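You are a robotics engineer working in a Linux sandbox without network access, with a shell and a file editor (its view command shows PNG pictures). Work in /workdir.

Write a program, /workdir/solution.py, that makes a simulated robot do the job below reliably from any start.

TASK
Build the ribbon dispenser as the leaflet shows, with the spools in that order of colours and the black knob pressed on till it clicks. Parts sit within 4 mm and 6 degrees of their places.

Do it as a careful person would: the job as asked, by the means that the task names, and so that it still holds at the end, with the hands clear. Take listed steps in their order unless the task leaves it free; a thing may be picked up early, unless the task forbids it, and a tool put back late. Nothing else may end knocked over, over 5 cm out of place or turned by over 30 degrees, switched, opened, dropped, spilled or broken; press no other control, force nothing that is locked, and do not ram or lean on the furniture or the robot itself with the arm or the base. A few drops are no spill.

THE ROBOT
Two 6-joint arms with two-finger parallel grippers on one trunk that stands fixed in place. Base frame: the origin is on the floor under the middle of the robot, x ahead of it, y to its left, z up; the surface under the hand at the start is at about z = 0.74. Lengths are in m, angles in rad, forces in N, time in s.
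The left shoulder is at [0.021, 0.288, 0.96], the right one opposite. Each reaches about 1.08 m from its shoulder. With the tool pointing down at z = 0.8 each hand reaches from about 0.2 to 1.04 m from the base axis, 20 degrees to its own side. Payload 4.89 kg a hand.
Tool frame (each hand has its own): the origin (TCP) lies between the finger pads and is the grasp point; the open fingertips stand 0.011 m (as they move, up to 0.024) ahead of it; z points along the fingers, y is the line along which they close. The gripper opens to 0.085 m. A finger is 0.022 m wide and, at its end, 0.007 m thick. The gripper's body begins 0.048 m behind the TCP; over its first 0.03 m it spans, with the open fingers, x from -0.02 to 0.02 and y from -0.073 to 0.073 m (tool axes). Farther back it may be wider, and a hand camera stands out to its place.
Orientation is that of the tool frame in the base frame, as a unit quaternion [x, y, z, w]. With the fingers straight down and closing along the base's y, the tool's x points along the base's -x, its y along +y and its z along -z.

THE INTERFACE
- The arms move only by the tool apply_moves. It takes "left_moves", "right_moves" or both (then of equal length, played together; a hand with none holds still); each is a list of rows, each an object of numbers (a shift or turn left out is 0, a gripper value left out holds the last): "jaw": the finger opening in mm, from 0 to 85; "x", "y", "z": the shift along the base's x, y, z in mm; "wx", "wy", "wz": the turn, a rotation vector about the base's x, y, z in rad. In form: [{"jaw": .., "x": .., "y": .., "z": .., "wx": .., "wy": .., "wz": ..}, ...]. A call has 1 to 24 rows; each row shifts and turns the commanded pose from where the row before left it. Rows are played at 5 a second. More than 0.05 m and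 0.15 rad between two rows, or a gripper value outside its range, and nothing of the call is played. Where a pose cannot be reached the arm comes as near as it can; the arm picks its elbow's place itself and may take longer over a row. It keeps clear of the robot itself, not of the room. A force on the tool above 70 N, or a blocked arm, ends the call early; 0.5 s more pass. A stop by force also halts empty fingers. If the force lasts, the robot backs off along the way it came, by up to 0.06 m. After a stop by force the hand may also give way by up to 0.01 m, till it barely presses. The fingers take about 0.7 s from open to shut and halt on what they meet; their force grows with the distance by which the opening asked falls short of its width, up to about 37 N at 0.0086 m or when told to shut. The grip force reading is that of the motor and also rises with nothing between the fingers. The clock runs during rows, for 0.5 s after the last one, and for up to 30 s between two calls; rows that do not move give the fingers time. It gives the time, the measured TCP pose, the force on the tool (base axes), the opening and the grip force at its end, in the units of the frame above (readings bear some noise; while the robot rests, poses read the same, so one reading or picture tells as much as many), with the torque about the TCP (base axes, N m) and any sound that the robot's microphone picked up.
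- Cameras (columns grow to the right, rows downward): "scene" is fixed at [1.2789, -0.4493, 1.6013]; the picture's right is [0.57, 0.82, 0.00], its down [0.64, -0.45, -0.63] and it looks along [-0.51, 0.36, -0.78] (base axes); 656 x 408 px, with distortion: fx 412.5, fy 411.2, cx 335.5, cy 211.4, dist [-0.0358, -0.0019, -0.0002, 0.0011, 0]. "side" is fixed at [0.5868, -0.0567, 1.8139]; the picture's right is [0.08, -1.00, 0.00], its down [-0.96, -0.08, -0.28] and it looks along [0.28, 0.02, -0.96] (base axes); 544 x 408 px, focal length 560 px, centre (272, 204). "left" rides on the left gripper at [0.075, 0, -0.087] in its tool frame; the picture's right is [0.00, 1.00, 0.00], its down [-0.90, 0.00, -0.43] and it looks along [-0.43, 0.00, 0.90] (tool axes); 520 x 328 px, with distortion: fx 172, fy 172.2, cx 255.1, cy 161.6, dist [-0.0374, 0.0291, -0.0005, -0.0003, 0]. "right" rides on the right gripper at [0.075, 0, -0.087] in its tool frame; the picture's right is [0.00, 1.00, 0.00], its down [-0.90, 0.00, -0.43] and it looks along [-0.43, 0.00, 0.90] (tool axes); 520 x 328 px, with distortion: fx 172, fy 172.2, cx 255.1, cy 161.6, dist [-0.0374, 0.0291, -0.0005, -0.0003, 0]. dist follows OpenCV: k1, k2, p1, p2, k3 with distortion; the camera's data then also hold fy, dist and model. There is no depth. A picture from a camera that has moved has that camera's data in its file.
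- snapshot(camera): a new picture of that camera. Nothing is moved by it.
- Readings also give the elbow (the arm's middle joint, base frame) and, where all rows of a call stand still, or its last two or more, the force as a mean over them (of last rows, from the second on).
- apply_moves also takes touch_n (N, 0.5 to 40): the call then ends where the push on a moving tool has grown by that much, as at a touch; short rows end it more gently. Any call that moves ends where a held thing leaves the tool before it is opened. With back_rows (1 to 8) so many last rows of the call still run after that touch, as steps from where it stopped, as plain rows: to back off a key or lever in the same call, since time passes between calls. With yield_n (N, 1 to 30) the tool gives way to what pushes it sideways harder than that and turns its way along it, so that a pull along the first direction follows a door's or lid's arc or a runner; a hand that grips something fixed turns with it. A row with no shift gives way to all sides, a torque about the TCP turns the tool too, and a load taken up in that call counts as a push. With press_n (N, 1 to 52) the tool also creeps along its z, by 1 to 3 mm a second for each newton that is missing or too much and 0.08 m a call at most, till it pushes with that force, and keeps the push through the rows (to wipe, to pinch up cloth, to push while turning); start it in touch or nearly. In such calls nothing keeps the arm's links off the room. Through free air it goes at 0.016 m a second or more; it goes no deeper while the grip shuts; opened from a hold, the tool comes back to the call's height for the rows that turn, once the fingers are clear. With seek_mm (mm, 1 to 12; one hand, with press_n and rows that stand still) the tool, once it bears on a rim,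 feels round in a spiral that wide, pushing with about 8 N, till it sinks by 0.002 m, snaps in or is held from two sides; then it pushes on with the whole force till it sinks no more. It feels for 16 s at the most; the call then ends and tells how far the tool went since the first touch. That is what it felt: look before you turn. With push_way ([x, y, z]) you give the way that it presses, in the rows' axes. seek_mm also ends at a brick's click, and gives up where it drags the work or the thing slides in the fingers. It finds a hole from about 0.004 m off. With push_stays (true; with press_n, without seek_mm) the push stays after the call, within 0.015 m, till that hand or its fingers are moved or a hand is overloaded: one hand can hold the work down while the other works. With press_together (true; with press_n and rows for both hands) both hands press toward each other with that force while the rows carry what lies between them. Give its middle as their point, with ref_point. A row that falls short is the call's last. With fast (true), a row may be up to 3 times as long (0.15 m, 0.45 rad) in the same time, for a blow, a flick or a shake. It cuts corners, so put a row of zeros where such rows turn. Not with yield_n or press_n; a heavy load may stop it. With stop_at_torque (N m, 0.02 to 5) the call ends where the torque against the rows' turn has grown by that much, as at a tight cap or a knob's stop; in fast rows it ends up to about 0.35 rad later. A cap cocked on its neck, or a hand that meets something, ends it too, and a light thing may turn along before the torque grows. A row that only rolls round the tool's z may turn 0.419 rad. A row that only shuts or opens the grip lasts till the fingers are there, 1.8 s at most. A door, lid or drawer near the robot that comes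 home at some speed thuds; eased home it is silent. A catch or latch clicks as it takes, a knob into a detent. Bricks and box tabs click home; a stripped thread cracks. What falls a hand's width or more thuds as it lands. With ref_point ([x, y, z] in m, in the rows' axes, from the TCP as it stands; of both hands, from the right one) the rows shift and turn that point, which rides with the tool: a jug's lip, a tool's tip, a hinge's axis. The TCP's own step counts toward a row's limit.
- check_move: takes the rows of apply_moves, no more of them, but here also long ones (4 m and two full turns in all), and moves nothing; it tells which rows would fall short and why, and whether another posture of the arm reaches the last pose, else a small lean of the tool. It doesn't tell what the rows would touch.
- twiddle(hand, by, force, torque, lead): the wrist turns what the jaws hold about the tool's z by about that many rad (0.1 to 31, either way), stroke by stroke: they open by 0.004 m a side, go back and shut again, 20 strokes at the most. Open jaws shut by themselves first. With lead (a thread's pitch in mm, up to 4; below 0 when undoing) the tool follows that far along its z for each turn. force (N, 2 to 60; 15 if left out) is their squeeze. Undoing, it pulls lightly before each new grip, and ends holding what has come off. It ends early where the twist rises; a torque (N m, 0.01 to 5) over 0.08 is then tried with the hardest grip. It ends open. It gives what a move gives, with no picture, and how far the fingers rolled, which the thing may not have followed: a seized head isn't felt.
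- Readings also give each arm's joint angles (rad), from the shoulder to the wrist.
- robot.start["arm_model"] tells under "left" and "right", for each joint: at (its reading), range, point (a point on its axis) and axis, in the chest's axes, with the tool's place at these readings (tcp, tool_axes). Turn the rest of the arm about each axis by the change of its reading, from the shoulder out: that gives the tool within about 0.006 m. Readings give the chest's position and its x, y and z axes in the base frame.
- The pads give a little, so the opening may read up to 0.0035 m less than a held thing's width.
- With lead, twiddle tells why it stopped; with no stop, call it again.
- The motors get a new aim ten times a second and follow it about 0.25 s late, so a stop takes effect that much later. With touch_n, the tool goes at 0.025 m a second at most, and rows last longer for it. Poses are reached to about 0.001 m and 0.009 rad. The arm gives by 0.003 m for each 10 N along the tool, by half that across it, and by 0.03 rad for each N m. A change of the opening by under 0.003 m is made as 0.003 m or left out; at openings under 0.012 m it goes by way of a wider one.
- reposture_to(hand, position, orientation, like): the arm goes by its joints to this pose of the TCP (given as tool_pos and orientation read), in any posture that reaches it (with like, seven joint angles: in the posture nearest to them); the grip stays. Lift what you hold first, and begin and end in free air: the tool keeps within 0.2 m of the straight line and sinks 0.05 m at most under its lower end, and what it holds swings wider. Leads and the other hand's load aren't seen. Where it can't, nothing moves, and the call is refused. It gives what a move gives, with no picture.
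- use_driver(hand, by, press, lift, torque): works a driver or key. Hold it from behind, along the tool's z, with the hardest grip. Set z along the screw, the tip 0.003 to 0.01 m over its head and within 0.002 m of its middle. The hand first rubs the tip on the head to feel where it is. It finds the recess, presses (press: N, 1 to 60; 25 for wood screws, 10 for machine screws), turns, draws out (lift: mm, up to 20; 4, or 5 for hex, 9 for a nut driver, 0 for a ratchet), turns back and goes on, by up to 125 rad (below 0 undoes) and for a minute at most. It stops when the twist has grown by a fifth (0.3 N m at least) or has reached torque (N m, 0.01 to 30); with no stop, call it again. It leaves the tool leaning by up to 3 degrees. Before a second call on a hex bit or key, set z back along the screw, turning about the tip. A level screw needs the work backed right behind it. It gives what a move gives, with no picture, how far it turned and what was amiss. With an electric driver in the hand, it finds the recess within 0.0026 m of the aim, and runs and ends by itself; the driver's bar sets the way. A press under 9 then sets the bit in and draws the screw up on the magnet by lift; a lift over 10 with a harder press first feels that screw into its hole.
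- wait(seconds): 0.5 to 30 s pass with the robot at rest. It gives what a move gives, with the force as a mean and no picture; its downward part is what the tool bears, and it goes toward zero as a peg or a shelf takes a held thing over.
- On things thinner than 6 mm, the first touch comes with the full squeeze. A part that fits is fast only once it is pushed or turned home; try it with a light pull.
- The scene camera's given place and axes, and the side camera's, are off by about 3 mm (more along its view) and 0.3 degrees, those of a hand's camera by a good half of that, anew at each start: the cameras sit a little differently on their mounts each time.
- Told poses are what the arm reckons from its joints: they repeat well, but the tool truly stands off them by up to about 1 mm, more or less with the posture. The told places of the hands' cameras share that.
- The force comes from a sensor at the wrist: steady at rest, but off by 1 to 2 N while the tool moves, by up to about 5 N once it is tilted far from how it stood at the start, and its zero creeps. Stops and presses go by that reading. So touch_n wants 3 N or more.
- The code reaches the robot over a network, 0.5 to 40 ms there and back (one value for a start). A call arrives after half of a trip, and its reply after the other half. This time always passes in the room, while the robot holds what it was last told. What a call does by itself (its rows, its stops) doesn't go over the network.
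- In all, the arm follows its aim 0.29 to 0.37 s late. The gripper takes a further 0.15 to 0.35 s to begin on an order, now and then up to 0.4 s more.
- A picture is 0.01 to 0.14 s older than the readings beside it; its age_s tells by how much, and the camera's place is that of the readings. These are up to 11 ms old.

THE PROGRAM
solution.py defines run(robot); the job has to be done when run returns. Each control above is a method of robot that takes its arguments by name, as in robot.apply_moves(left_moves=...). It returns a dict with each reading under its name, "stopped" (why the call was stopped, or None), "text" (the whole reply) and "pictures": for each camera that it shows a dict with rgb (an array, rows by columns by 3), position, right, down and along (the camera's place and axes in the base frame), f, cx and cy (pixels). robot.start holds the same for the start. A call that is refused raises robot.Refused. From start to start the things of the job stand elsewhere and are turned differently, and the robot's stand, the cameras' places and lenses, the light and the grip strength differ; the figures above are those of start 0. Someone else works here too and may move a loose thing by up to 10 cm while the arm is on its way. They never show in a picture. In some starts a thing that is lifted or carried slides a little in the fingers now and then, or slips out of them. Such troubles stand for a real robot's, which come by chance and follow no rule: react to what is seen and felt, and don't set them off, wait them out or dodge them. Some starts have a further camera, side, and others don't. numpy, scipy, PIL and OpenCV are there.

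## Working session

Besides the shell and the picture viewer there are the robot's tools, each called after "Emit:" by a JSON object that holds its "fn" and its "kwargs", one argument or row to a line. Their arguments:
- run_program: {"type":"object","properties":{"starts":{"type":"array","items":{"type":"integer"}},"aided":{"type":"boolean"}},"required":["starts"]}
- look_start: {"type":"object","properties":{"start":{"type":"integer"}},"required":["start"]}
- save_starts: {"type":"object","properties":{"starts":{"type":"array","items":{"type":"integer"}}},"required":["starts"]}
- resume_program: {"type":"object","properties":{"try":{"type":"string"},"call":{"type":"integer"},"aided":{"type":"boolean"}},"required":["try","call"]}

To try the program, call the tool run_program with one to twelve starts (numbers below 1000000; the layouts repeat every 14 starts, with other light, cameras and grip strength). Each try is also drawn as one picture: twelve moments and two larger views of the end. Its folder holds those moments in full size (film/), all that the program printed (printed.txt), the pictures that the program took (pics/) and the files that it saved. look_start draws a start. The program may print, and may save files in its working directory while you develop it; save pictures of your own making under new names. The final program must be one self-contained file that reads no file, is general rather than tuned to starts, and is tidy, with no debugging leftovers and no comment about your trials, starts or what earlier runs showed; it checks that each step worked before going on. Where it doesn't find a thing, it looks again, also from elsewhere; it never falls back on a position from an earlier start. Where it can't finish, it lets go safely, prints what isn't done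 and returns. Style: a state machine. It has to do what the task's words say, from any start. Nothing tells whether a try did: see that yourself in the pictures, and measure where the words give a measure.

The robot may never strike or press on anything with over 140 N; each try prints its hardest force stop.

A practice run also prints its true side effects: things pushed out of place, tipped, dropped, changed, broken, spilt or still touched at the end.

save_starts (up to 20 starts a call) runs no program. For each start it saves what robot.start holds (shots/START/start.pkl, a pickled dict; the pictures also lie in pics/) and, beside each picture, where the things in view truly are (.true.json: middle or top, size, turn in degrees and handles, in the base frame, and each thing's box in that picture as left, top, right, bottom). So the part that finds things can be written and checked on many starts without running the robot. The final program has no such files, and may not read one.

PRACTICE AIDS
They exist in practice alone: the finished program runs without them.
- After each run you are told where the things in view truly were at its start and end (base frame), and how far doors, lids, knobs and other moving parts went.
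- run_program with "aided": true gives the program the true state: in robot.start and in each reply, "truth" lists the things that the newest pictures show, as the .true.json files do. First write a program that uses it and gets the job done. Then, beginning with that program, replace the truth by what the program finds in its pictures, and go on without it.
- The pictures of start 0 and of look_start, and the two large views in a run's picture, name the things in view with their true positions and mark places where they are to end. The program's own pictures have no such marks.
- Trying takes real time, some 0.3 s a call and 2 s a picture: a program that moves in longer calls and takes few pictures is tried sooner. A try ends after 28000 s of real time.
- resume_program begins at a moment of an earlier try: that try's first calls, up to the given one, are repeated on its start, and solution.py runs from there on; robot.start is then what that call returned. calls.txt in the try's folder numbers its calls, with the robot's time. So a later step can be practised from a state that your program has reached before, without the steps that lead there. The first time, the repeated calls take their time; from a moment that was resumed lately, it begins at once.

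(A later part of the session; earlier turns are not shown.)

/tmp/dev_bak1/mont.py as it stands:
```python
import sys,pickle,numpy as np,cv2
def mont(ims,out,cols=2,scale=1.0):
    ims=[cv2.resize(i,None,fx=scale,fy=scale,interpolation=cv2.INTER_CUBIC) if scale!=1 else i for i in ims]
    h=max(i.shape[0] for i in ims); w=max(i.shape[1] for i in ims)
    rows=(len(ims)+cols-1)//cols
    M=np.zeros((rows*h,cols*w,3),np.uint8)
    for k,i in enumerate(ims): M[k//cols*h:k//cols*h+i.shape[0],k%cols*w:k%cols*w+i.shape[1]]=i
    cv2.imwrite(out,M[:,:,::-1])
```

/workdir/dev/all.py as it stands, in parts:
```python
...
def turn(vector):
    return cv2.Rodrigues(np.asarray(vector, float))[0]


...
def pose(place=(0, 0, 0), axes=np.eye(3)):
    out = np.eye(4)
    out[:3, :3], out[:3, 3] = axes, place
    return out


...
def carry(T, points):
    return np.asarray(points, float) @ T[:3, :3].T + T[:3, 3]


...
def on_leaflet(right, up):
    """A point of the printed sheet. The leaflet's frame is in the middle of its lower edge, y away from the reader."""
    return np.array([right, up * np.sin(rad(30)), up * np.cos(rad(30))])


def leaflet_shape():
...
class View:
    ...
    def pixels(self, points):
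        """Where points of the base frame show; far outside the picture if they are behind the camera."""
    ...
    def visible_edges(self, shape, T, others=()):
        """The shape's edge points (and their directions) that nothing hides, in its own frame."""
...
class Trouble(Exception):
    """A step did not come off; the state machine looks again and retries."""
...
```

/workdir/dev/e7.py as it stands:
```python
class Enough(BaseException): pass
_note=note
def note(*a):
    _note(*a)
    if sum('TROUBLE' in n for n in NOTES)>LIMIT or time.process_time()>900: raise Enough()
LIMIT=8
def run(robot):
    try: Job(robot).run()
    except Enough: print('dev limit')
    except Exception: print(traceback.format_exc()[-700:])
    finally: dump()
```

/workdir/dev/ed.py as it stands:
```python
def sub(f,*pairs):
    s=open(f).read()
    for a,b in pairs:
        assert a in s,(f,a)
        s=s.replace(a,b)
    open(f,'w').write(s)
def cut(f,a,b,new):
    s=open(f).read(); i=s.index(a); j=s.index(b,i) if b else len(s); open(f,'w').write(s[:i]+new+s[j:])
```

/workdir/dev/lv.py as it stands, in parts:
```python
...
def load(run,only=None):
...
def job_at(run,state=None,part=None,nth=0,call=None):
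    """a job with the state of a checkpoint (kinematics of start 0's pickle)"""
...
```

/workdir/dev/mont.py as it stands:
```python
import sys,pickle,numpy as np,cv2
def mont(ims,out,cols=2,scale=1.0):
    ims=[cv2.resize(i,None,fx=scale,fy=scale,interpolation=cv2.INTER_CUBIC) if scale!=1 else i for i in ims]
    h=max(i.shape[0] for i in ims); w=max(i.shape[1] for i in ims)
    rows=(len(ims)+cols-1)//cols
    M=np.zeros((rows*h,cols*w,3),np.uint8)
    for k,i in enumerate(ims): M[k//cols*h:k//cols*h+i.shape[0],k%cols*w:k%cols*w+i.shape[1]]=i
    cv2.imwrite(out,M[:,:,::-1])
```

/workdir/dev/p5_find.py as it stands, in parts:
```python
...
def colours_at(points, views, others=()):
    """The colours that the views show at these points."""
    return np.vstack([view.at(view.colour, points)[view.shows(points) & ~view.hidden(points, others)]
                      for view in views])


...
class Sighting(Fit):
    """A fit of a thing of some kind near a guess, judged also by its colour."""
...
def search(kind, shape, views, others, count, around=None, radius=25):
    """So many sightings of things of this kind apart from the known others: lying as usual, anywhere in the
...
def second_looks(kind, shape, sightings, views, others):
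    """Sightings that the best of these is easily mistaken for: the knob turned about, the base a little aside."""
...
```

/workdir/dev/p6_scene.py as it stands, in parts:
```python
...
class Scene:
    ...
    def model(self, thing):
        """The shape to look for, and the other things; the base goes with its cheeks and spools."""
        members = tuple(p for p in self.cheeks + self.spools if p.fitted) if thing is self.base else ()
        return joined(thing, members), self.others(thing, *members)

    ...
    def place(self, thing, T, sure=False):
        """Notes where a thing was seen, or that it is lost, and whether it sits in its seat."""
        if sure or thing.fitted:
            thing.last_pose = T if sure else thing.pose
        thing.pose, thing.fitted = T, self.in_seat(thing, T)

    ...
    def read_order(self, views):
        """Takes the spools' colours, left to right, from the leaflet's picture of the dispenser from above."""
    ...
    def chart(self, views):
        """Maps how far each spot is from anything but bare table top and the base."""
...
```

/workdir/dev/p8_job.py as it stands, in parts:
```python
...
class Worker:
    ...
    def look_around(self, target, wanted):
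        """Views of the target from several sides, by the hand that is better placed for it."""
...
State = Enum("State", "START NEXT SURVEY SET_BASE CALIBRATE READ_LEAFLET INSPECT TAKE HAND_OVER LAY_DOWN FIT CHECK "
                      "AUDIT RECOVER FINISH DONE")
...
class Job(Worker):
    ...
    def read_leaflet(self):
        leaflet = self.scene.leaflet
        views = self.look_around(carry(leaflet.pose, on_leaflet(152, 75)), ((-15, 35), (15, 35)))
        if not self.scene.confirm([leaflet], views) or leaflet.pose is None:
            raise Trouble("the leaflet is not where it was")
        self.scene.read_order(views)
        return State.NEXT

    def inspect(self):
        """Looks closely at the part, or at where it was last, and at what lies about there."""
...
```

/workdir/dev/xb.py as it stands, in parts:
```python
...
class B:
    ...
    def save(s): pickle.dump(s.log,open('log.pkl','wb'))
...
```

View /tmp/a1.png

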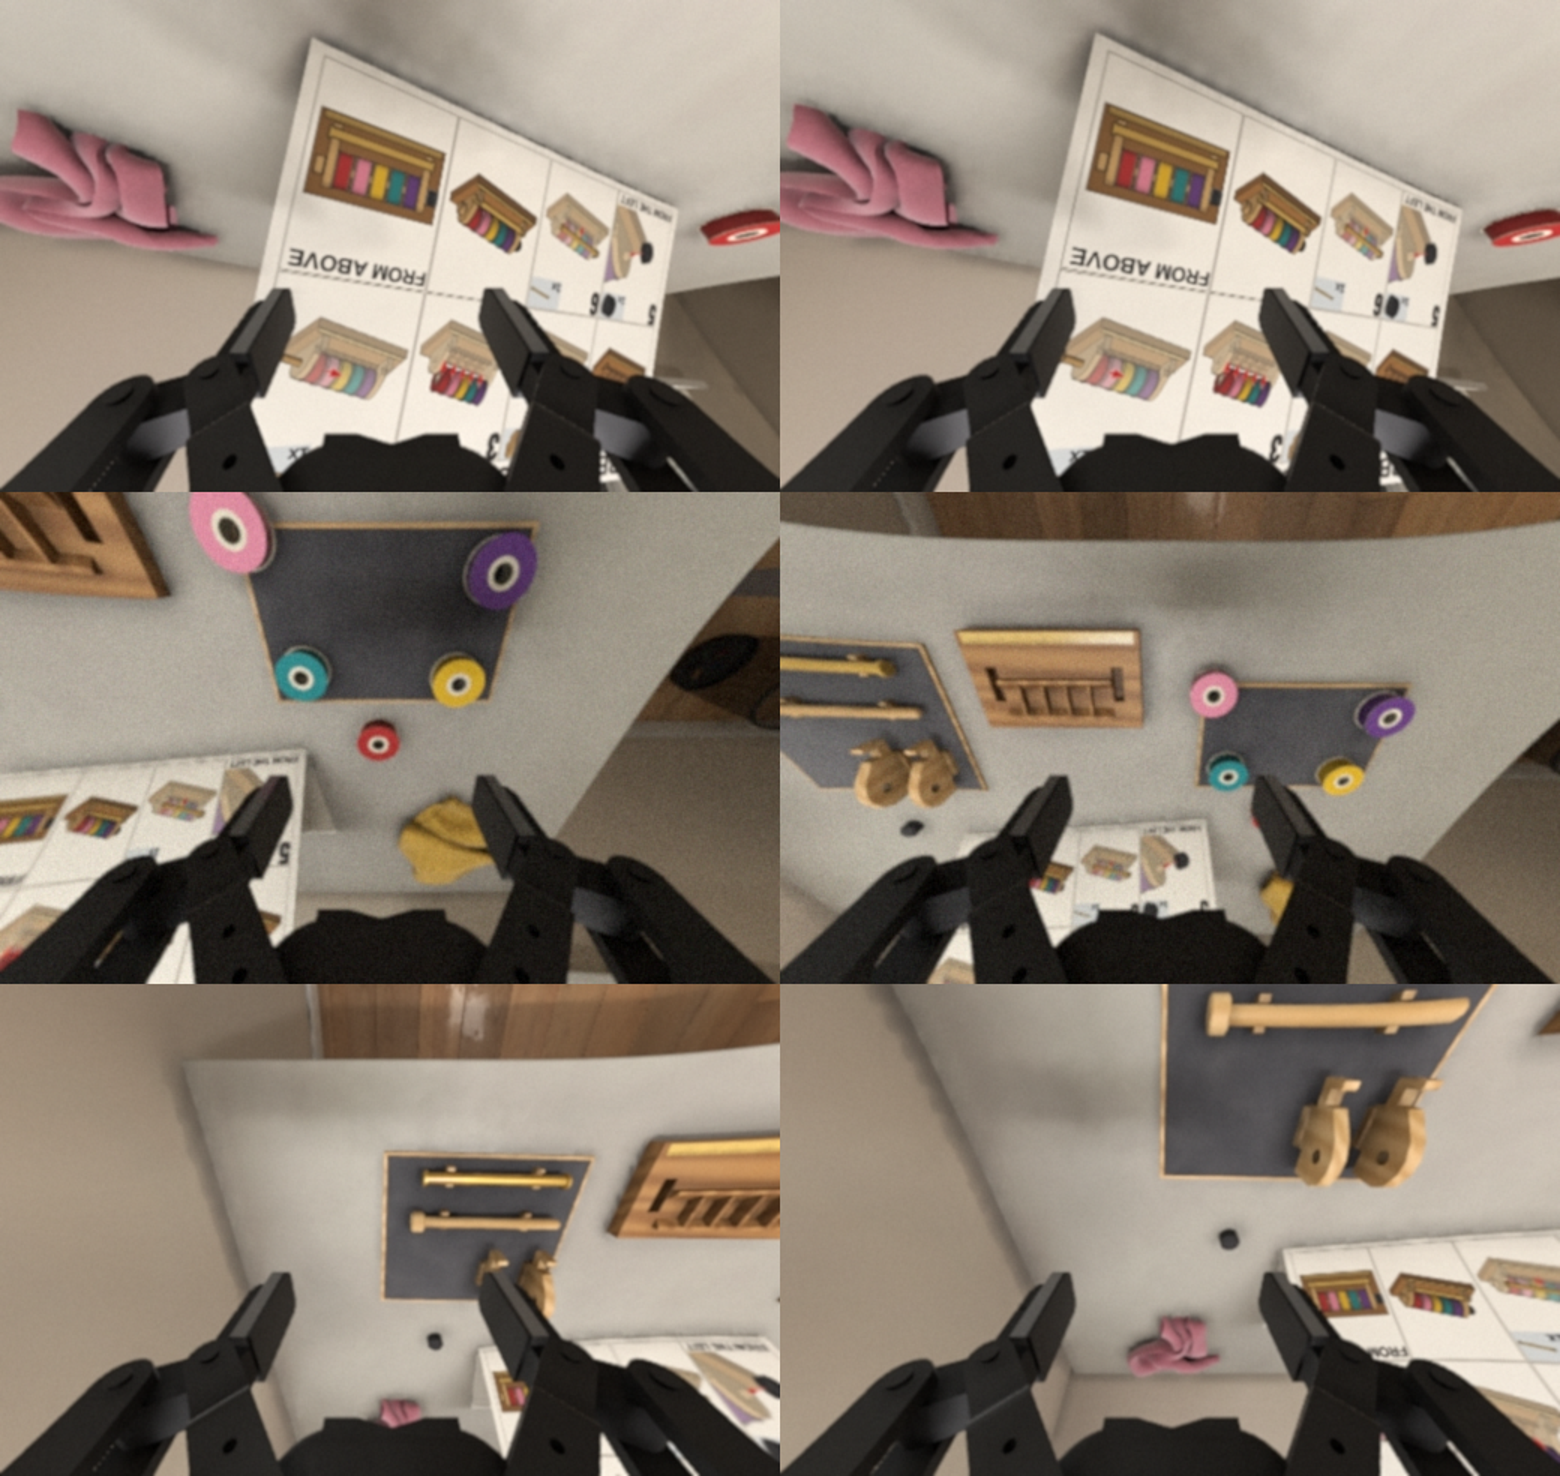

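```bash
cd /workdir/dev; cat > /tmp/a2.py <<'E'
from lv import *
import PIL.Image as I
V=load('021_start75',only=[21,22,30,31])
sh=leaflet_shape()
ims=[]
for ks in ((21,22),(30,31)):
    T=[T for n,T,c in V[ks[1]].log['fits']][-1]
    for k in ks:
        v=V[k]; im=cv2.resize(v.rgb,None,fx=1.9,fy=1.9,interpolation=cv2.INTER_CUBIC)
        for p in v.pixels(carry(T,v.visible_edges(sh,T)[0])): cv2.circle(im,tuple(((p+.5)*1.9).astype(int)),1,(0,200,255),-1)
        for p in v.pixels(carry(T,[on_leaflet(152 + 12.2 * j + right, 75 + up) for j in range(-2,3) for right in (-2, 0, 2) for up in (-6, 0, 6)])): cv2.circle(im,tuple(((p+.5)*1.9).astype(int)),1,(255,255,255),-1)
        ims.append(im)
I.fromarray(np.vstack([np.hstack(ims[:2]),np.hstack(ims[2:])])).save('/tmp/a1.png')
for t in V[22].log['truth']:
    if 'leaf' in t['name'] or 'stand' in t['name']: print(t)
E
./py /tmp/a2.py; cd ../runs; grep -h "bands" 0{17,19,21}_*/notes.txt | cut -d' ' -f3- ; grep -h "confirm leaflet" 0{17,19,21}_*/notes.txt | cut -d' ' -f3-
```

```text
{'name': 'leaflet', 'centre': [1.119, 0.001, 0.873], 'size': [0.42, 0.193, 0.265], 'yaw': -84.0, 'tilt': 0, 'foot_top_z': [0.74, 1.005]}
[34.9 52. ] [-76.5  -0.1] [  21.  -102.1] [47.1 14.2] [96.9 -1.1]
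[36.7 54.9] [-78.8   1.2] [  23.5 -112.9] [50.5 14. ] [103.6  -2.4]
[34.6 53.7] [-75.5   2.2] [  20.3 -102.6] [45.  16.2] [98.7  0.9]
[37.3 57.7] [-79.5   3.6] [  23.  -107.2] [49.9 17.2] [103.4   1.3]
[34.  56.9] [-79.4   3.4] [  20.7 -100.7] [47.4 16.1] [99.   2.5]
[35.3 49.5] [-69.9  -1.1] [  20.4 -103.7] [44.3 12.5] [97.5 -5.9]
[35.5 53.6] [-74.7   1.2] [  20.7 -106.6] [46.5 15.3] [98.4 -2.4]
[35.3 50.5] [-73.2  -0.4] [  22.2 -102.3] [48.4 13.3] [101.6  -2.4]
[36.1 53.9] [-77.2   0.9] [  22.8 -105.5] [48.9 14.5] [101.7   0.7]
[36.6 54.9] [-79.    1.2] [  22.7 -108.6] [49.6 14.4] [101.5  -1. ]
[36.1 53.3] [-77.7   1.3] [  21.7 -107.2] [48.3 14.5] [99.8 -0.7]
[36.5 56.4] [-79.1   1.9] [  20.7 -105.8] [48.6 16. ] [102.6  -0.4]
[35.9 57.2] [-83.5   1.5] [  21.1 -108.2] [48.3 14.9] [100.2  -2. ]
[36.6 47.6] [-70.2  -2.7] [  21.1 -104.5] [44.8 10.9] [95.6 -6.3]
[38.1 47.6] [-73.   -3.1] [  24.5 -107.9] [50.8 10.3] [103.5  -4.8]
[35.2 53.8] [-77.1   1.8] [  19.9 -104.6] [46.8 15.4] [100.3   0.9]
[35.9 53.5] [-76.6   1.2] [  22.  -104.1] [48.8 15.2] [101.3   0.4]
[34.4 58.2] [-85.    3.2] [  18.9 -102.8] [43.4 15.7] [94.7  1.5]
[36.  54.6] [-77.2   1.6] [  20.4 -105.7] [46.6 15. ] [97.4 -1.2]
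[34.6 54.1] [-80.    1.4] [  20.7 -107.6] [47.4 14.7] [98.5 -0.3]
[34.9 54.4] [-74.9   0.3] [  22.2 -106.4] [48.5 13.8] [97.7 -1.8]
[34.9 53.9] [-76.2   1.8] [  19.5 -103. ] [44.2 15.8] [97.8  0.4]
[33.6 53.5] [-75.3   1.9] [ 19.2 -99.9] [43.4 15.6] [96.4  0.4]
[35.4 56.2] [-81.7   2.3] [  19.9 -102.9] [45.9 15.2] [97.5 -0.2]
[35.6 54.8] [-81.1   0.2] [  20.  -103.2] [44.8 14.4] [98.4 -1.3]
[35.4 55. ] [-80.9   1.4] [  21.6 -107.4] [48.6 14.6] [102.1  -1. ]
[36.7 56.3] [-79.3   2.5] [  22.  -105.4] [48.3 16.1] [101.8   0.6]
[35.1 53.4] [-75.3   0.9] [  20.2 -106.1] [45.8 14.8] [98.8 -0.4]
[28.  20.2] [-13.5   1.8] [ 13.7 -39. ] [ 25.3 -30.8] [46.  1.]
[26.2 22.1] [-20.8   1.5] [ 14.1 -46.5] [ 25.2 -24.5] [40.3 -3.7]
[33.9 54.6] [-80.1   2.3] [  19.2 -100.6] [45.1 15.2] [98.9  1.6]
[35.7 55.8] [-83.4   1.6] [  20.1 -106.3] [46.5 15.2] [100.8  -0. ]
[35.4 51.8] [-73.6   1.5] [  23.6 -106.7] [49.4 14.8] [101.4  -2.3]
[36.4 55.6] [-80.7   2.2] [  20.8 -106.4] [47.9 15. ] [99.9  0.7]
[35.4 54.6] [-78.9   1.8] [  21.5 -105.8] [47.8 15.9] [101.9  -0.5]
[36.  55.4] [-81.5   1.4] [  20.8 -109.6] [47.3 15.2] [102.9  -1.6]
leaflet s0.78 w0.54 t1.0 n773 at [1022.9  -38.7  742.3] v21 d [0.8 1.4 0.8] [ 0.  -0.2  0.2]
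leaflet s0.82 w0.73 t0.9 n727 at [1010.6    6.4  742.1] v19 d [4.3 2.  0.5] [ 0.6 -0.7 -0.1]
leaflet s0.82 w0.77 t1.0 n714 at [979.8  -9.6 743.2] v21 d [5.  1.4 2.8] [ 0.4 -0.2 -0.2]
leaflet s0.84 w0.67 t1.0 n732 at [980.6  60.6 741.2] v21 d [1.8 0.2 0.5] [ 0.2 -0.4 -0.3]
leaflet s0.88 w0.82 t1.0 n737 at [1022.1   -9.5  741.9] v21 d [-0.1 -0.1  0.4] [-0.1 -0.3  0. ]
leaflet s0.76 w0.61 t1.0 n782 at [1038.1   29.3  742.3] v21 d [-0.8  1.1  2. ] [-0.  -0.   0.1]
leaflet s0.78 w0.56 t1.0 n781 at [1025.3  -21.7  742.3] v21 d [1.6 2.4 0.4] [ 0.4 -0.1  0.4]
leaflet s0.82 w0.76 t1.0 n756 at [1005.8   66.9  742.5] v21 d [-0.9  0.7  3. ] [ 0.1 -0.2  0.3]
leaflet s0.79 w0.61 t1.0 n820 at [1044.7   34.7  741.8] v21 d [0.2 1.5 3.1] [ 0.2 -0.1  0.1]
leaflet s0.82 w0.73 t1.0 n699 at [1037.9  -26.7  742. ] v21 d [ 0.  -0.3  1.8] [ 0.  -0.1 -0.2]
leaflet s0.85 w0.82 t1.0 n752 at [1066.3  -25.5  742.2] v21 d [ 1.   0.6 -1.6] [ 0.5 -0.2  0.3]
leaflet s0.83 w0.74 t1.0 n713 at [1015.5   51.9  742.3] v21 d [ 0.5 -0.2  2.1] [ 0.  -0.1 -0.3]
leaflet s0.80 w0.43 t1.0 n514 at [1015.1 -141.3  742.1] v15 d [-2.3 -0.5  0.2] [-0.1 -0.3 -0.2]
leaflet s0.83 w0.40 t1.0 n656 at [1013.2 -138.1  742.4] v30 d [-1.9  3.2  0.4] [0.2 0.1 0.5]
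leaflet s0.69 w0.50 t1.0 n690 at [1024.8  -20.7  741.6] v21 d [ 1.5  0.8 -0.2] [ 0.1 -0.  -0.3]
leaflet s0.78 w0.74 t1.0 n732 at [1006.1   67.1  741.6] v21 d [-1.4  0.5  0.9] [ 0.2 -0.2  0.2]
leaflet s0.85 w0.81 t1.0 n739 at [1067.   -27.7  742.7] v21 d [-1.2  1.1  1.3] [ 0.2 -0.2 -0.1]
leaflet s0.79 w0.63 t1.0 n681 at [1014.6   50.8  741.5] v21 d [-0.   0.5  1.7] [ 0.  -0.2 -0.3]
leaflet s0.90 w0.81 t1.0 n689 at [1012.5 -138.4  741.3] v21 d [1.2 1.2 1.1] [-0.2 -0.3 -0.2]
leaflet s0.80 w0.66 t1.0 n784 at [1060.4  -61.9  740.4] v58 d [ 3.2  2.6 -0.4] [-0.1 -0.3  0.3]
leaflet s0.82 w0.68 t1.0 n772 at [1023.4  -38.5  741.9] v21 d [-2.1  0.4  4. ] [-0.  -0.4 -0.1]
leaflet s0.84 w0.74 t1.0 n738 at [1011.4    5.1  742.4] v19 d [0.1 1.8 1.7] [0.1 0.  0. ]
leaflet s0.82 w0.78 t1.0 n711 at [979.9 -10.  742.6] v21 d [ 1.8 -0.2  0. ] [ 0.1  0.  -0.2]
leaflet s0.80 w0.70 t1.0 n710 at [978.7  59.6 740.5] v21 d [-1.   1.3  0.9] [-0.1 -0.  -0.1]
leaflet s0.81 w0.68 t1.0 n509 at [1021.3   -6.1  740.7] v15 d [ 1.4  1.1 -0.7] [-0.4 -0.1 -0.5]
leaflet s0.84 w0.77 t1.0 n609 at [1020.1   -7.3  740.9] v36 d [-1.1 -1.2  0.2] [ 0.5 -0.   0.8]
leaflet s0.88 w0.72 t1.0 n547 at [1021.4   -5.7  740.8] v43 d [ 1.3  1.6 -0.1] [-0.4 -0.1 -0.8]
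leaflet s0.81 w0.73 t1.0 n592 at [1020.5   -8.   741.4] v64 d [-1.  -2.3  0.5] [0.4 0.  0.6]
leaflet s0.78 w0.64 t1.0 n756 at [1060.7  -62.2  742.7] v22 d [-3.1  1.7  1.1] [ 0.  -0.3 -0.4]
leaflet s0.77 w0.60 t1.0 n749 at [1024.1  -38.8  743.2] v21 d [-0.1  2.1  2.6] [ 0.2 -0.2 -0.3]
leaflet s0.86 w0.75 t1.0 n738 at [1011.4    5.8  743.4] v19 d [0.3 1.2 2.2] [ 0.  -0.2  0.1]
leaflet s0.88 w0.83 t1.0 n763 at [978.9 -11.1 742.2] v21 d [0.5 0.2 1.2] [ 0.1 -0.   0.2]
leaflet s0.84 w0.77 t1.0 n726 at [978.4  59.2 742.1] v21 d [ 1.8 -0.3  1.5] [0.2 0.  0.2]
leaflet s0.47 w0.29 t0.9 n437 at [1027.7   -0.6  739.6] v22 d [ 0.1 -1.3 -2.3] [0.1 0.2 0.6]
leaflet s0.52 w0.46 t0.9 n482 at [1025.2   -0.2  738.9] v31 d [-2.5  0.3 -0.7] [ 0.3 -0.2 -0.7]
leaflet s0.78 w0.63 t1.0 n830 at [1037.6   29.5  741.9] v21 d [-0.5  1.1  1.3] [ 0.1  0.1 -0. ]
leaflet s0.81 w0.66 t1.0 n801 at [1025.2  -22.3  742.2] v21 d [ 0.3  2.3 -0.5] [-0.2 -0.1 -0.2]
leaflet s0.82 w0.77 t1.0 n763 at [1007.8   66.4  742.5] v21 d [-0.8  1.2  1.8] [-0.1 -0.4 -0.1]
leaflet s0.79 w0.60 t1.0 n827 at [1047.2   34.1  741.8] v22 d [ 2.4  2.1 -2. ] [ 0.1 -0.4 -0.7]
leaflet s0.87 w0.75 t1.0 n429 at [1037.9  -30.4  737.7] v15 d [ 0.2  0.3 -0.7] [-0.3 -0.1 -0.5]
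leaflet s0.70 w0.34 t1.0 n659 at [1038.   -28.4  740.2] v30 d [0.1 2.  2.5] [-0.   0.3  0.3]
leaflet s0.85 w0.78 t1.0 n737 at [1067.9  -27.5  743.2] v21 d [-1.5 -1.3  0. ] [-0.2 -0.1 -0.2]
```

View /tmp/a1.png

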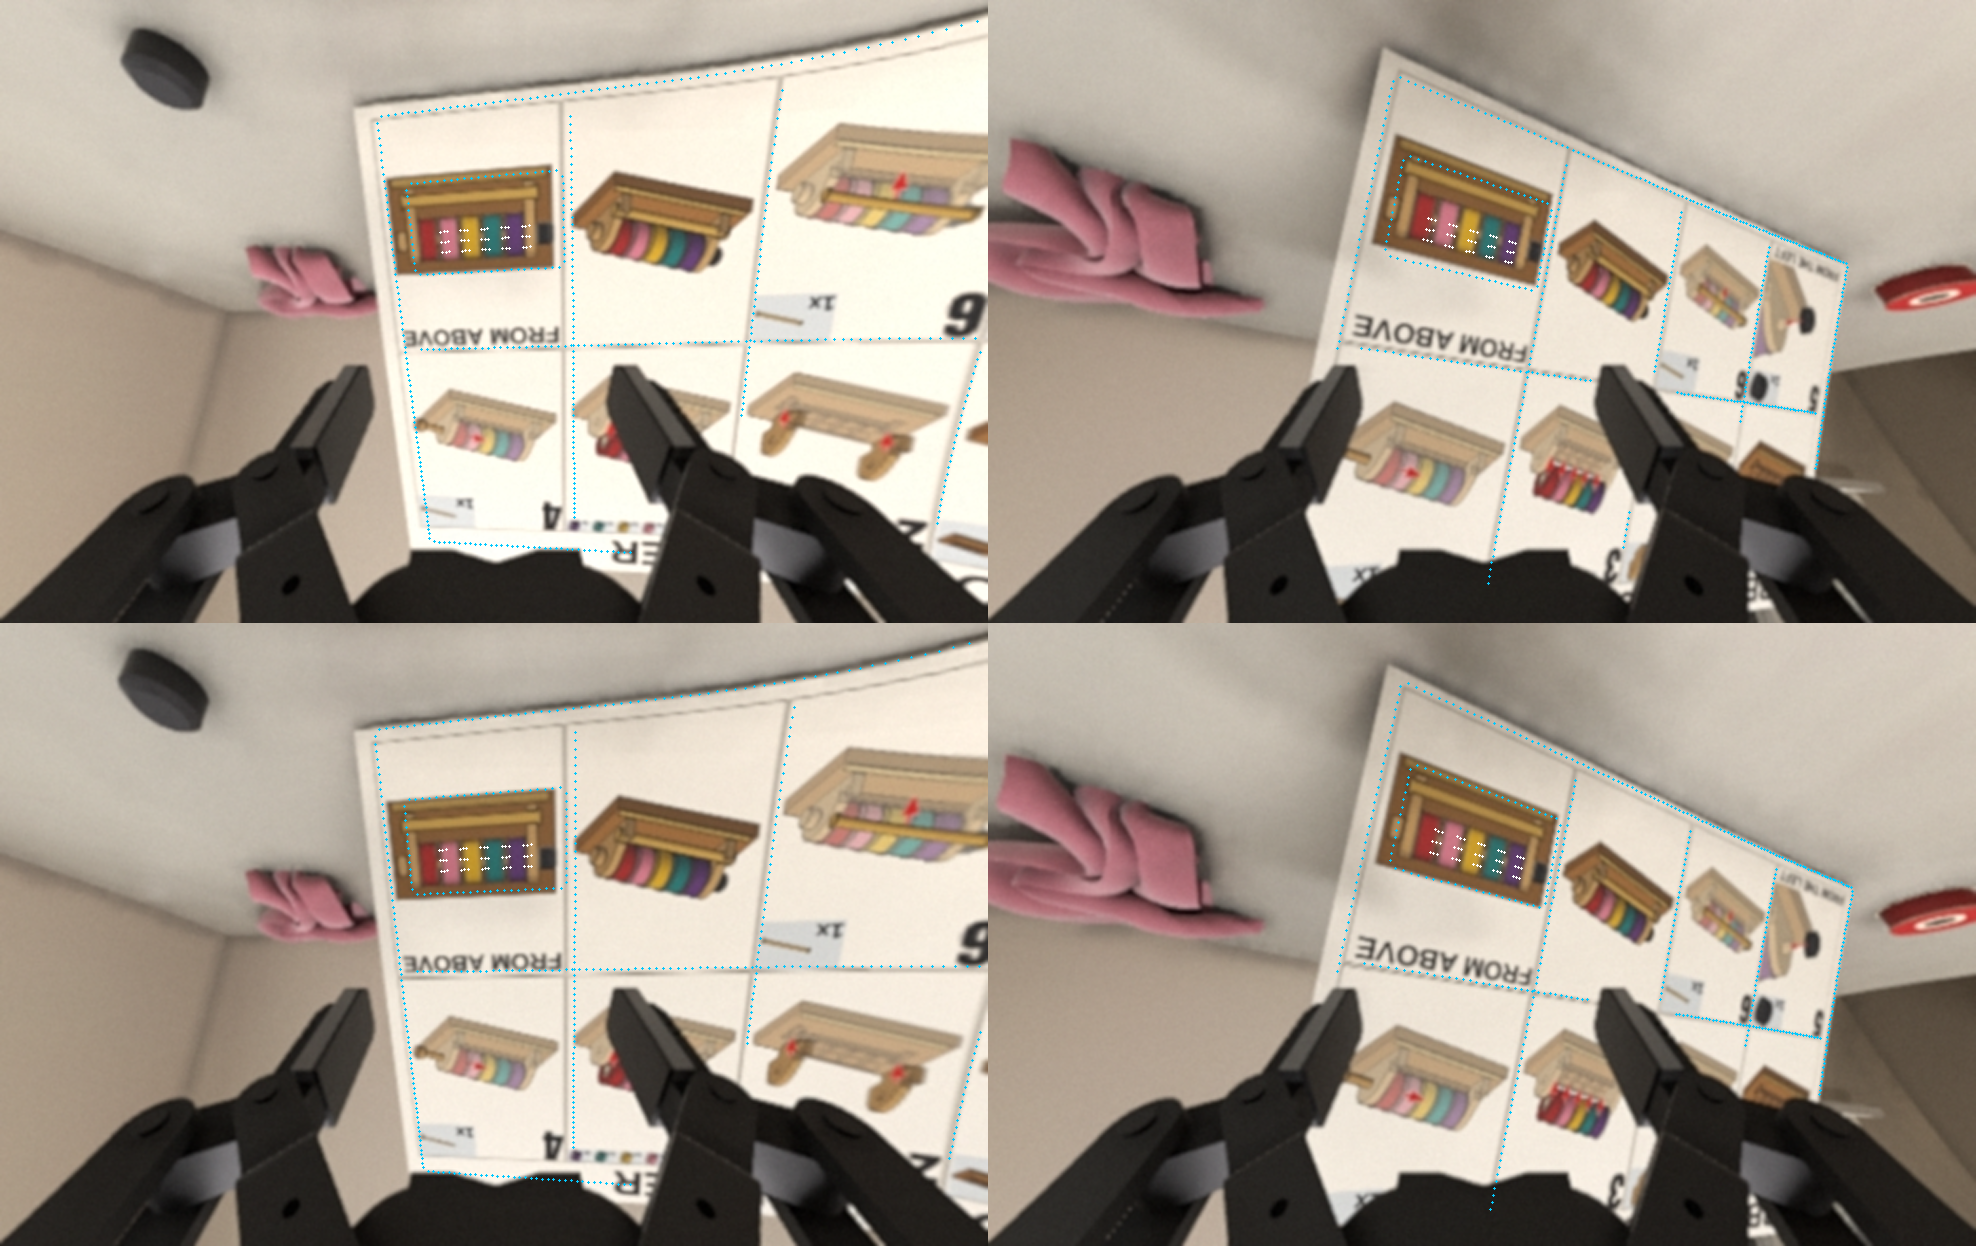

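```bash
cd /workdir/runs; for f in 0{17,19,21}_*/notes.txt; do n=$(grep -c "confirm leaflet" $f); if [ $n -gt 1 ]; then echo $f; grep -E "leaflet|TROUBLE" $f | cut -c1-150; fi; done; cat 0{17,19,21}_*/notes.txt | grep TROUBLE | cut -d' ' -f3- | sed 's/[0-9]//g;s/left //;s/right //g' | sort | uniq -c | sort -rn
```

```text
019_start41/notes.txt
17/13   found leaflet s0.68 w0.47 t0.9 n711 at [1017.5 -140.7  741.9] v7
33/14 TROUBLE the base is not where it was
53/15 confirm leaflet s0.80 w0.43 t1.0 n514 at [1015.1 -141.3  742.1] v15 d [-2.3 -0.5  0.2] [-0.1 -0.3 -0.2]
125/29 confirm leaflet s0.83 w0.40 t1.0 n656 at [1013.2 -138.1  742.4] v30 d [-1.9  3.2  0.4] [0.2 0.1 0.5]
240/78 TROUBLE right hand: the right cheek has slipped out
019_start61/notes.txt
18/15   found leaflet s0.77 w0.66 t1.0 n804 at [1019.9   -7.2  741.4] v7
40/16 TROUBLE the base is not where it was
62/17 confirm leaflet s0.81 w0.68 t1.0 n509 at [1021.3   -6.1  740.7] v15 d [ 1.4  1.1 -0.7] [-0.4 -0.1 -0.5]
62/28 TROUBLE no way to take the base
93/31 TROUBLE no way to take the base
114/33 TROUBLE no way to take the base
135/34 confirm leaflet s0.84 w0.77 t1.0 n609 at [1020.1   -7.3  740.9] v36 d [-1.1 -1.2  0.2] [ 0.5 -0.   0.8]
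135/36 TROUBLE no way to take the base
156/37 confirm leaflet s0.88 w0.72 t1.0 n547 at [1021.4   -5.7  740.8] v43 d [ 1.3  1.6 -0.1] [-0.4 -0.1 -0.8]
156/39 TROUBLE no way to take the base
177/42 TROUBLE no way to take the base
199/43 TROUBLE no way to take the base
220/44 confirm leaflet s0.81 w0.73 t1.0 n592 at [1020.5   -8.   741.4] v64 d [-1.  -2.3  0.5] [0.4 0.  0.6]
220/45 TROUBLE no way to take the base
021_start75/notes.txt
21/9   found leaflet s0.54 w0.23 t0.9 n543 at [1027.7    0.7  741.8] v7
90/13 confirm leaflet s0.47 w0.29 t0.9 n437 at [1027.7   -0.6  739.6] v22 d [ 0.1 -1.3 -2.3] [0.1 0.2 0.6]
90/13 TROUBLE the leaflet's colours cannot be told apart
116/14 confirm leaflet s0.52 w0.46 t0.9 n482 at [1025.2   -0.2  738.9] v31 d [-2.5  0.3 -0.7] [ 0.3 -0.2 -0.7]
425/61 TROUBLE the spool 3 is not in the hand as it was taken
021_start80/notes.txt
18/10   found leaflet s0.78 w0.64 t1.0 n777 at [1037.7  -30.7  738.4] v7
32/11 TROUBLE the base is not where it was
52/12 confirm leaflet s0.87 w0.75 t1.0 n429 at [1037.9  -30.4  737.7] v15 d [ 0.2  0.3 -0.7] [-0.3 -0.1 -0.5]
114/19 confirm leaflet s0.70 w0.34 t1.0 n659 at [1038.   -28.4  740.2] v30 d [0.1 2.  2.5] [-0.   0.3  0.3]
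     12 no way to take the base
      9 the spool  is not where it was
      8 hand: the spool  has slipped out
      5 the knob is not where it was
      5 the base is not where it was
      5 hand: the cheek has slipped out
      3 hand: the knob has slipped out
      1 the spool  sits badly in the hand
      1 the spool  is not in the hand as it was taken
      1 the spool  does not go into its place
      1 the leaflet's colours cannot be told apart
      1 the cheek is not where it was
      1 hand: the spindle has slipped out
      1 hand: the guide bar has slipped out
```

```bash
cd /workdir/dev; cat ed.py; grep -n "def read_order" -A16 p6_scene.py; grep -n "def read_leaflet" -A10 p8_job.py; grep -n "def find" -A20 p6_scene.py; grep -n "def second_looks" -A14 p5_find.py; grep -n "def confirm" -A24 p6_scene.py
```

```text
def sub(f,*pairs):
    s=open(f).read()
    for a,b in pairs:
        assert a in s,(f,a)
        s=s.replace(a,b)
    open(f,'w').write(s)
def cut(f,a,b,new):
    s=open(f).read(); i=s.index(a); j=s.index(b,i) if b else len(s); open(f,'w').write(s[:i]+new+s[j:])
174:    def read_order(self, views):
175-        """Takes the spools' colours, left to right, from the leaflet's picture of the dispenser from above."""
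176-        bands = [colours_at(carry(self.leaflet.pose, [on_leaflet(152 + 12.2 * k + right, 75 + up)
177-                                                      for right in (-2, 0, 2) for up in (-6, 0, 6)]), views)
178-                 for k in range(-2, 3)]
179-        if min(map(len, bands)) < 5:
180-            raise Trouble("the leaflet's colours are out of sight")
181-        colours = [np.median(band[:, :2], 0) for band in bands]
182-        note("bands", *[c * 100 for c in colours])
183-        if min(np.linalg.norm(a - b) for a, b in combinations(colours + [np.zeros(2)], 2)) < 0.15:
184-            raise Trouble("the leaflet's colours cannot be told apart")
185-        for spool, colour in zip(self.spools, colours):
186-            spool.colour = colour
187-
188-    def chart(self, views):
189-        """Maps how far each spot is from anything but bare table top and the base."""
190-        spots = self.CORNER + self.CELL * np.array(list(product(range(150), range(300), (0,))))
375:    def read_leaflet(self):
376-        leaflet = self.scene.leaflet
377-        views = self.look_around(carry(leaflet.pose, on_leaflet(152, 75)), ((-15, 35), (15, 35)))
378-        if not self.scene.confirm([leaflet], views) or leaflet.pose is None:
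379-            raise Trouble("the leaflet is not where it was")
380-        self.scene.read_order(views)
381-        return State.NEXT
382-
383-    def inspect(self):
384-        """Looks closely at the part, or at where it was last, and at what lies about there."""
385-        scene, part = self.scene, self.part
119:    def find(self, things, views):
120-        """Confirms the things, and searches all over the views for the lost ones."""
121-        self.confirm(things, views)
122-        for kind in ("base", "leaflet", "spool", "cheek", "spindle", "bar", "knob"):
123-            lost = [thing for thing in things if thing.kind == kind and thing.pose is None and not thing.fitted]
124-            if not lost or (kind != "base" and self.base.pose is None):
125-                continue
126-            shape, others = self.model(lost[0])
127-            sightings = search(kind, shape, views, others, 6 + 4 * len(lost))
128-            good = distinct(shape, sightings, others)
129-            if kind == "base":
130-                sightings += second_looks(kind, shape, sightings, views, others)
131-            elif len(good) < len(lost) and kind != "leaflet":
132-                hints = [seen.middle for seen in sightings if seen not in good and seen.tint > 0.4]
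133-                sightings += search(kind, shape, views, others, 20, hints[:4])
134-            self.assign(lost, distinct(shape, sightings, others))
135-
136-    def examine(self, part, views, target):
137-        """Measures the part in close views of the target; in doubt, searches all round there for it."""
138-        seen = self.confirm([part], views).get(part)
139-        if part.fitted or (seen and seen.sure and part is not self.knob):
172:def second_looks(kind, shape, sightings, views, others):
173-    """Sightings that the best of these is easily mistaken for: the knob turned about, the base a little aside."""
174-    if not sightings:
175-        return []
176-    T = max(sightings, key=lambda sighting: sighting.merit).pose
177-    if kind == "knob":
178-        poses = [pose(T[:3, 3], frame_zy(axis, Y)) for axis in spread_directions(40)]
179-    else:
180-        poses = [T @ pose((way * x, way * y, 0), turn(way * yaw * Z)) for way in (1, -1)
181-                 for x, y, yaw in ((PITCH, 0, 0), (8, 0, 0), (0, 5, 0), (0, 10, 0), (0, 0, 0.04))]
182-    return [Sighting(kind, shape, guess, views, others, (4, 3, 2, 1.5)) for guess in poses]
183-
184-
185-def distinct(shape, sightings, others):
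186-    """The sound sightings that claim no space of a surer one or of a known thing."""
98:    def confirm(self, things, views):
99-        """Measures those of the things anew that two views show; one that is gone counts as lost."""
100-        sightings = {}
101-        for thing in things:
102-            shape, others = self.model(thing)
103-            guess = thing.last_pose if thing.pose is None else thing.pose
104-            twins = [(p.shape, p.pose) for p in self.parts if p.kind == thing.kind and p.pose is not None]
105-            if guess is None or self.captive(thing) or (thing.pose is None and overlaps(shape, guess, twins)):
106-                continue
107-            middle = carry(guess, shape.marks.mean(0))
108-            close = [view for view in views if np.linalg.norm(middle - view.camera[:3, 3]) < 0.85 * SIGHT_RANGE
109-                     and len(view.visible_edges(shape, guess, others)[0]) > 40]
110-            if len(close) > 1:
111-                seen = sightings[thing] = Sighting(thing.kind, shape, guess, close, others, (4, 3, 2, 1.5))
112-                note("confirm " + thing.name, seen, close[-1], guess)
113-                # The edges of spools in a row run together; there the colour tells.
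114-                in_row = (thing.kind == "spool" and self.in_seat(thing, seen.pose) and seen.share > 0.35
115-                          and seen.tint > 0.6 and seen.colour is not None and self.spool_of(seen.colour) is thing)
116-                self.place(thing, seen.pose if seen.sound or in_row else None, seen.sure)
117-        return sightings
118-
119-    def find(self, things, views):
120-        """Confirms the things, and searches all over the views for the lost ones."""
121-        self.confirm(things, views)
122-        for kind in ("base", "leaflet", "spool", "cheek", "spindle", "bar", "knob"):
```

```bash
cd /workdir/dev; cat > /tmp/ed40.py <<'E'
from ed import *
cut('p6_scene.py','    def read_order(self, views):','    def chart(self, views):','''    def read_order(self, views):
        """Takes the spools' colours, left to right, from the leaflet's picture of the dispenser from above."""
        shape, others = self.model(self.leaflet)
        sightings = [Sighting("leaflet", shape, self.leaflet.pose, views, others, (5, 3, 2, 1.5))]
        for _ in range(2):
            sightings += second_looks("leaflet", shape, sightings, views, others)
        seen = max(sightings, key=lambda sighting: sighting.merit)
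        note("confirm leaflet", seen, views[-1], self.leaflet.pose)
        self.place(self.leaflet, seen.pose if seen.sound and seen.share > 0.6 else None)
        if self.leaflet.pose is None:
            raise Trouble("the leaflet is not where it was")
        patch = list(product((-2, 0, 2), (-6, 0, 6)))
        bands = [colours_at(carry(seen.pose, [on_leaflet(152 + 12.2 * k + right, 75 + up) for right, up in patch]),
                            views)[:, :2] for k in range(-2, 3)]
        if min(map(len, bands)) < 5:
            raise Trouble("the leaflet's colours are out of sight")
        colours = [np.median(band, 0) for band in bands]
        mottle = max(np.linalg.norm(band - colour, axis=1).mean() for band, colour in zip(bands, colours))
        note("bands", *[c * 100 for c in colours], mottle.round(2))
        if min(np.linalg.norm(a - b) for a, b in combinations(colours + [np.zeros(2)], 2)) < 0.1 + mottle:
            raise Trouble("the leaflet's colours cannot be told apart")
        for spool, colour in zip(self.spools, colours):
            spool.colour = colour

''')
sub('p6_scene.py',('''            if kind == "base":
                sightings += second_looks(kind, shape, sightings, views, others)
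            elif len(good) < len(lost) and kind != "leaflet":''','''            if kind in ("base", "leaflet"):
                sightings += second_looks(kind, shape, sightings, views, others)
            elif len(good) < len(lost):'''))
sub('p5_find.py',('the knob turned about, the base a little aside."""','the knob turned about, all else a little aside."""'))
cut('p8_job.py','    def read_leaflet(self):','    def inspect(self):','''    def read_leaflet(self):
        swing = (0, 12, -12)[(self.visits[self.part, State.READ_LEAFLET] - 1) % 3]
        picture = carry(self.scene.leaflet.pose, on_leaflet(152, 75))
        self.scene.read_order(self.look_around(picture, ((swing - 15, 35), (swing + 15, 35))))
        return State.NEXT

''')
E
./py /tmp/ed40.py; ./mk.sh e7.py
cat > t32.py <<'E'
from lv import *
import glob,re,time
rng=np.random.default_rng(0)
def note(*a):
    if a[0]=='bands': OUT[:]=[np.array(a[1:6]),a[6]]
    if a[0]=='confirm leaflet': SEEN[:]=[a[1]]
OUT=[];SEEN=[]
ref=np.array([[35.5,54],[-78,1],[21,-105],[47,14.5],[100,-1]])
for f in sorted(glob.glob('/workdir/runs/0[12][179]_*/notes.txt')):
    run=f.split('/')[-2]
    if run[:3] not in('017','019','021'): continue
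    L=open(f).read().split('\n')
    for i,l in enumerate(L):
        if ' bands' in l:
            k=int(re.search(r' v(\d+)',L[i-1]).group(1)); V=load(run,only=[k-1,k])[k-1:k+1]
            T=[T for n,T,c in V[1].log['fits']][-1]
            job=job_at(run,'READ_LEAFLET'); res=[]
            for tr in range(4):
                d=pose((rng.uniform(-14,14),rng.uniform(-12,12),rng.uniform(-4,4)),turn(Z*rng.uniform(-.04,.04))) if tr else np.eye(4)
                job.scene.leaflet.pose=T@d; t=time.process_time(); OUT[:]=[ref*0,0]
                try: job.scene.read_order(V); r='ok'
                except Trouble as e: r=str(e)[-12:]
                res.append('%s s%.2f e%2.0f m%.2f'%(r,SEEN[0].share,np.abs(OUT[0]-ref).max(),OUT[1]))
            print(run,' | '.join(res),'%.1fs'%(time.process_time()-t),flush=True)
E
./py t32.py
```

```text
Traceback (most recent call last):
  File "/workdir/dev/t32.py", line 23, in <module>
    res.append('%s s%.2f e%2.0f m%.2f'%(r,SEEN[0].share,np.abs(OUT[0]-ref).max(),OUT[1]))
                                          ~~~~^^^
IndexError: list index out of range
```

```bash
cd /workdir/dev; sed -i 's/^OUT=\[\];SEEN=\[\]/OUT=[];SEEN=[]; import lv; lv.note=note/' t32.py; ./py t32.py
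```

```text
017_start29 ok s0.78 e 3 m0.13 | ok s0.78 e 3 m0.13 | ok s0.77 e 3 m0.13 | ok s0.78 e 3 m0.13 1.5s
017_start30 ok s0.86 e 7 m0.13 | ok s0.85 e 7 m0.13 | ok s0.86 e 7 m0.13 | ok s0.82 e 8 m0.11 1.3s
017_start31 ok s0.82 e 2 m0.13 | ok s0.81 e 3 m0.13 | ok s0.82 e 3 m0.13 | ok s0.81 e 3 m0.14 1.3s
017_start32 ok s0.86 e 5 m0.10 | ok s0.86 e 5 m0.10 | ok s0.86 e 5 m0.10 | ok s0.84 e 3 m0.13 1.4s
017_start33 ok s0.88 e 4 m0.12 | ok s0.88 e 4 m0.12 | ok s0.87 e 4 m0.12 | ok s0.88 e 4 m0.12 1.4s
017_start34 ok s0.75 e 8 m0.13 | ok s0.76 e 8 m0.13 | ok s0.76 e 8 m0.13 | ok s0.76 e 8 m0.13 1.5s
017_start35 ok s0.78 e 3 m0.13 | ok s0.78 e 2 m0.12 | ok s0.78 e 2 m0.12 | ok s0.78 e 3 m0.13 1.9s
017_start36 ok s0.82 e 5 m0.15 | ok s0.82 e 4 m0.15 | ok s0.82 e 5 m0.15 | ok s0.75 e 4 m0.14 1.5s
017_start37 ok s0.79 e 2 m0.12 | ok s0.78 e 2 m0.13 | ok s0.79 e 2 m0.12 | ok s0.79 e 2 m0.12 1.5s
017_start38 ok s0.82 e 4 m0.13 | ok s0.82 e 4 m0.13 | ok s0.82 e 3 m0.13 | ok s0.82 e 4 m0.13 1.5s
017_start39 ok s0.85 e 2 m0.13 | ok s0.85 e 2 m0.13 | ok s0.85 e 2 m0.13 | ok s0.84 e 2 m0.14 1.7s
017_start40 ok s0.84 e 3 m0.12 | ok s0.84 e 3 m0.12 | ok s0.84 e 3 m0.12 | ok s0.84 e 3 m0.12 1.7s
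019_start41 ok s0.83 e 5 m0.12 | ok s0.83 e 5 m0.12 | ok s0.83 e 5 m0.11 | ok s0.84 e 6 m0.10 1.3s
019_start49 ok s0.70 e 8 m0.12 | ok s0.70 e 8 m0.12 | ok s0.70 e 8 m0.12 | ok s0.70 e 8 m0.12 1.7s
019_start50 ok s0.78 e 6 m0.15 | ok s0.78 e 7 m0.16 | ok s0.78 e 6 m0.16 | ok s0.78 e 7 m0.16 1.5s
019_start53 ok s0.85 e 2 m0.12 | ok s0.85 e 2 m0.12 | ok s0.85 e 2 m0.12 | ok s0.85 e 2 m0.12 1.6s
019_start54 ok s0.81 e 2 m0.10 | ok s0.82 e 2 m0.10 | ok s0.78 e 2 m0.11 | ok s0.81 e 2 m0.13 1.4s
019_start55 ok s0.89 e 7 m0.09 | ok s0.90 e 7 m0.10 | ok s0.91 e 7 m0.09 | ok s0.91 e 7 m0.09 1.2s
019_start56 ok s0.81 e 3 m0.12 | ok s0.81 e 3 m0.12 | ok s0.80 e 3 m0.12 | ok s0.80 e 3 m0.12 1.3s
019_start57 ok s0.82 e 2 m0.12 | ok s0.82 e 2 m0.12 | ok s0.83 e 2 m0.11 | ok s0.82 e 2 m0.11 1.3s
019_start58 ok s0.84 e 3 m0.15 | ok s0.83 e 4 m0.16 | ok s0.84 e 3 m0.15 | ok s0.84 e 3 m0.15 1.3s
019_start59 ok s0.82 e 3 m0.13 | ok s0.82 e 3 m0.13 | ok s0.82 e 3 m0.13 | ok s0.82 e 3 m0.13 1.3s
019_start60 ok s0.80 e 5 m0.11 | ok s0.80 e 5 m0.11 | ok s0.80 e 5 m0.11 | ok s0.75 e 6 m0.09 1.4s
021_start70 ok s0.79 e 4 m0.10 | ok s0.79 e 4 m0.10 | ok s0.79 e 4 m0.10 | ok s0.78 e 4 m0.10 1.5s
021_start71 ok s0.77 e 3 m0.10 | ok s0.77 e 3 m0.10 | ok s0.77 e 3 m0.10 | ok s0.60 e12 m0.19 1.4s
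021_start72 ok s0.86 e 3 m0.12 | ok s0.86 e 3 m0.12 | ok s0.86 e 3 m0.12 | ok s0.86 e 3 m0.12 1.3s
021_start73 ok s0.88 e 2 m0.13 | ok s0.87 e 2 m0.13 | ok s0.88 e 2 m0.13 | ok s0.87 e 3 m0.13 1.3s
021_start74 ok s0.84 e 3 m0.13 | ok s0.84 e 3 m0.13 | ok s0.84 e 3 m0.13 | ok s0.85 e 2 m0.14 1.3s
021_start75 ok s0.84 e 2 m0.11 | ok s0.84 e 2 m0.11 | where it was s0.43 e105 m0.00 | ok s0.84 e 2 m0.11 1.3s
021_start75 ok s0.85 e 2 m0.11 | ok s0.83 e 1 m0.11 | ok s0.85 e 2 m0.11 | ok s0.85 e 2 m0.11 1.5s
021_start76 ok s0.79 e 5 m0.13 | ok s0.79 e 4 m0.13 | ok s0.80 e 4 m0.13 | ok s0.79 e 4 m0.13 1.7s
021_start77 ok s0.81 e 5 m0.11 | where it was s0.58 e105 m0.00 | ok s0.81 e 6 m0.11 | ok s0.81 e 5 m0.11 1.4s
021_start78 ok s0.82 e 4 m0.14 | ok s0.82 e 4 m0.14 | ok s0.83 e 4 m0.14 | ok s0.81 e 4 m0.13 1.4s
021_start79 ok s0.82 e 4 m0.10 | ok s0.82 e 4 m0.10 | ok s0.80 e 2 m0.13 | ok s0.81 e 4 m0.10 1.4s
021_start80 ok s0.84 e 2 m0.11 | ok s0.84 e 2 m0.12 | ok s0.85 e 2 m0.11 | ok s0.84 e 2 m0.12 1.4s
021_start81 ok s0.84 e 5 m0.13 | ok s0.85 e 5 m0.13 | ok s0.85 e 5 m0.13 | ok s0.85 e 5 m0.13 1.5s
```

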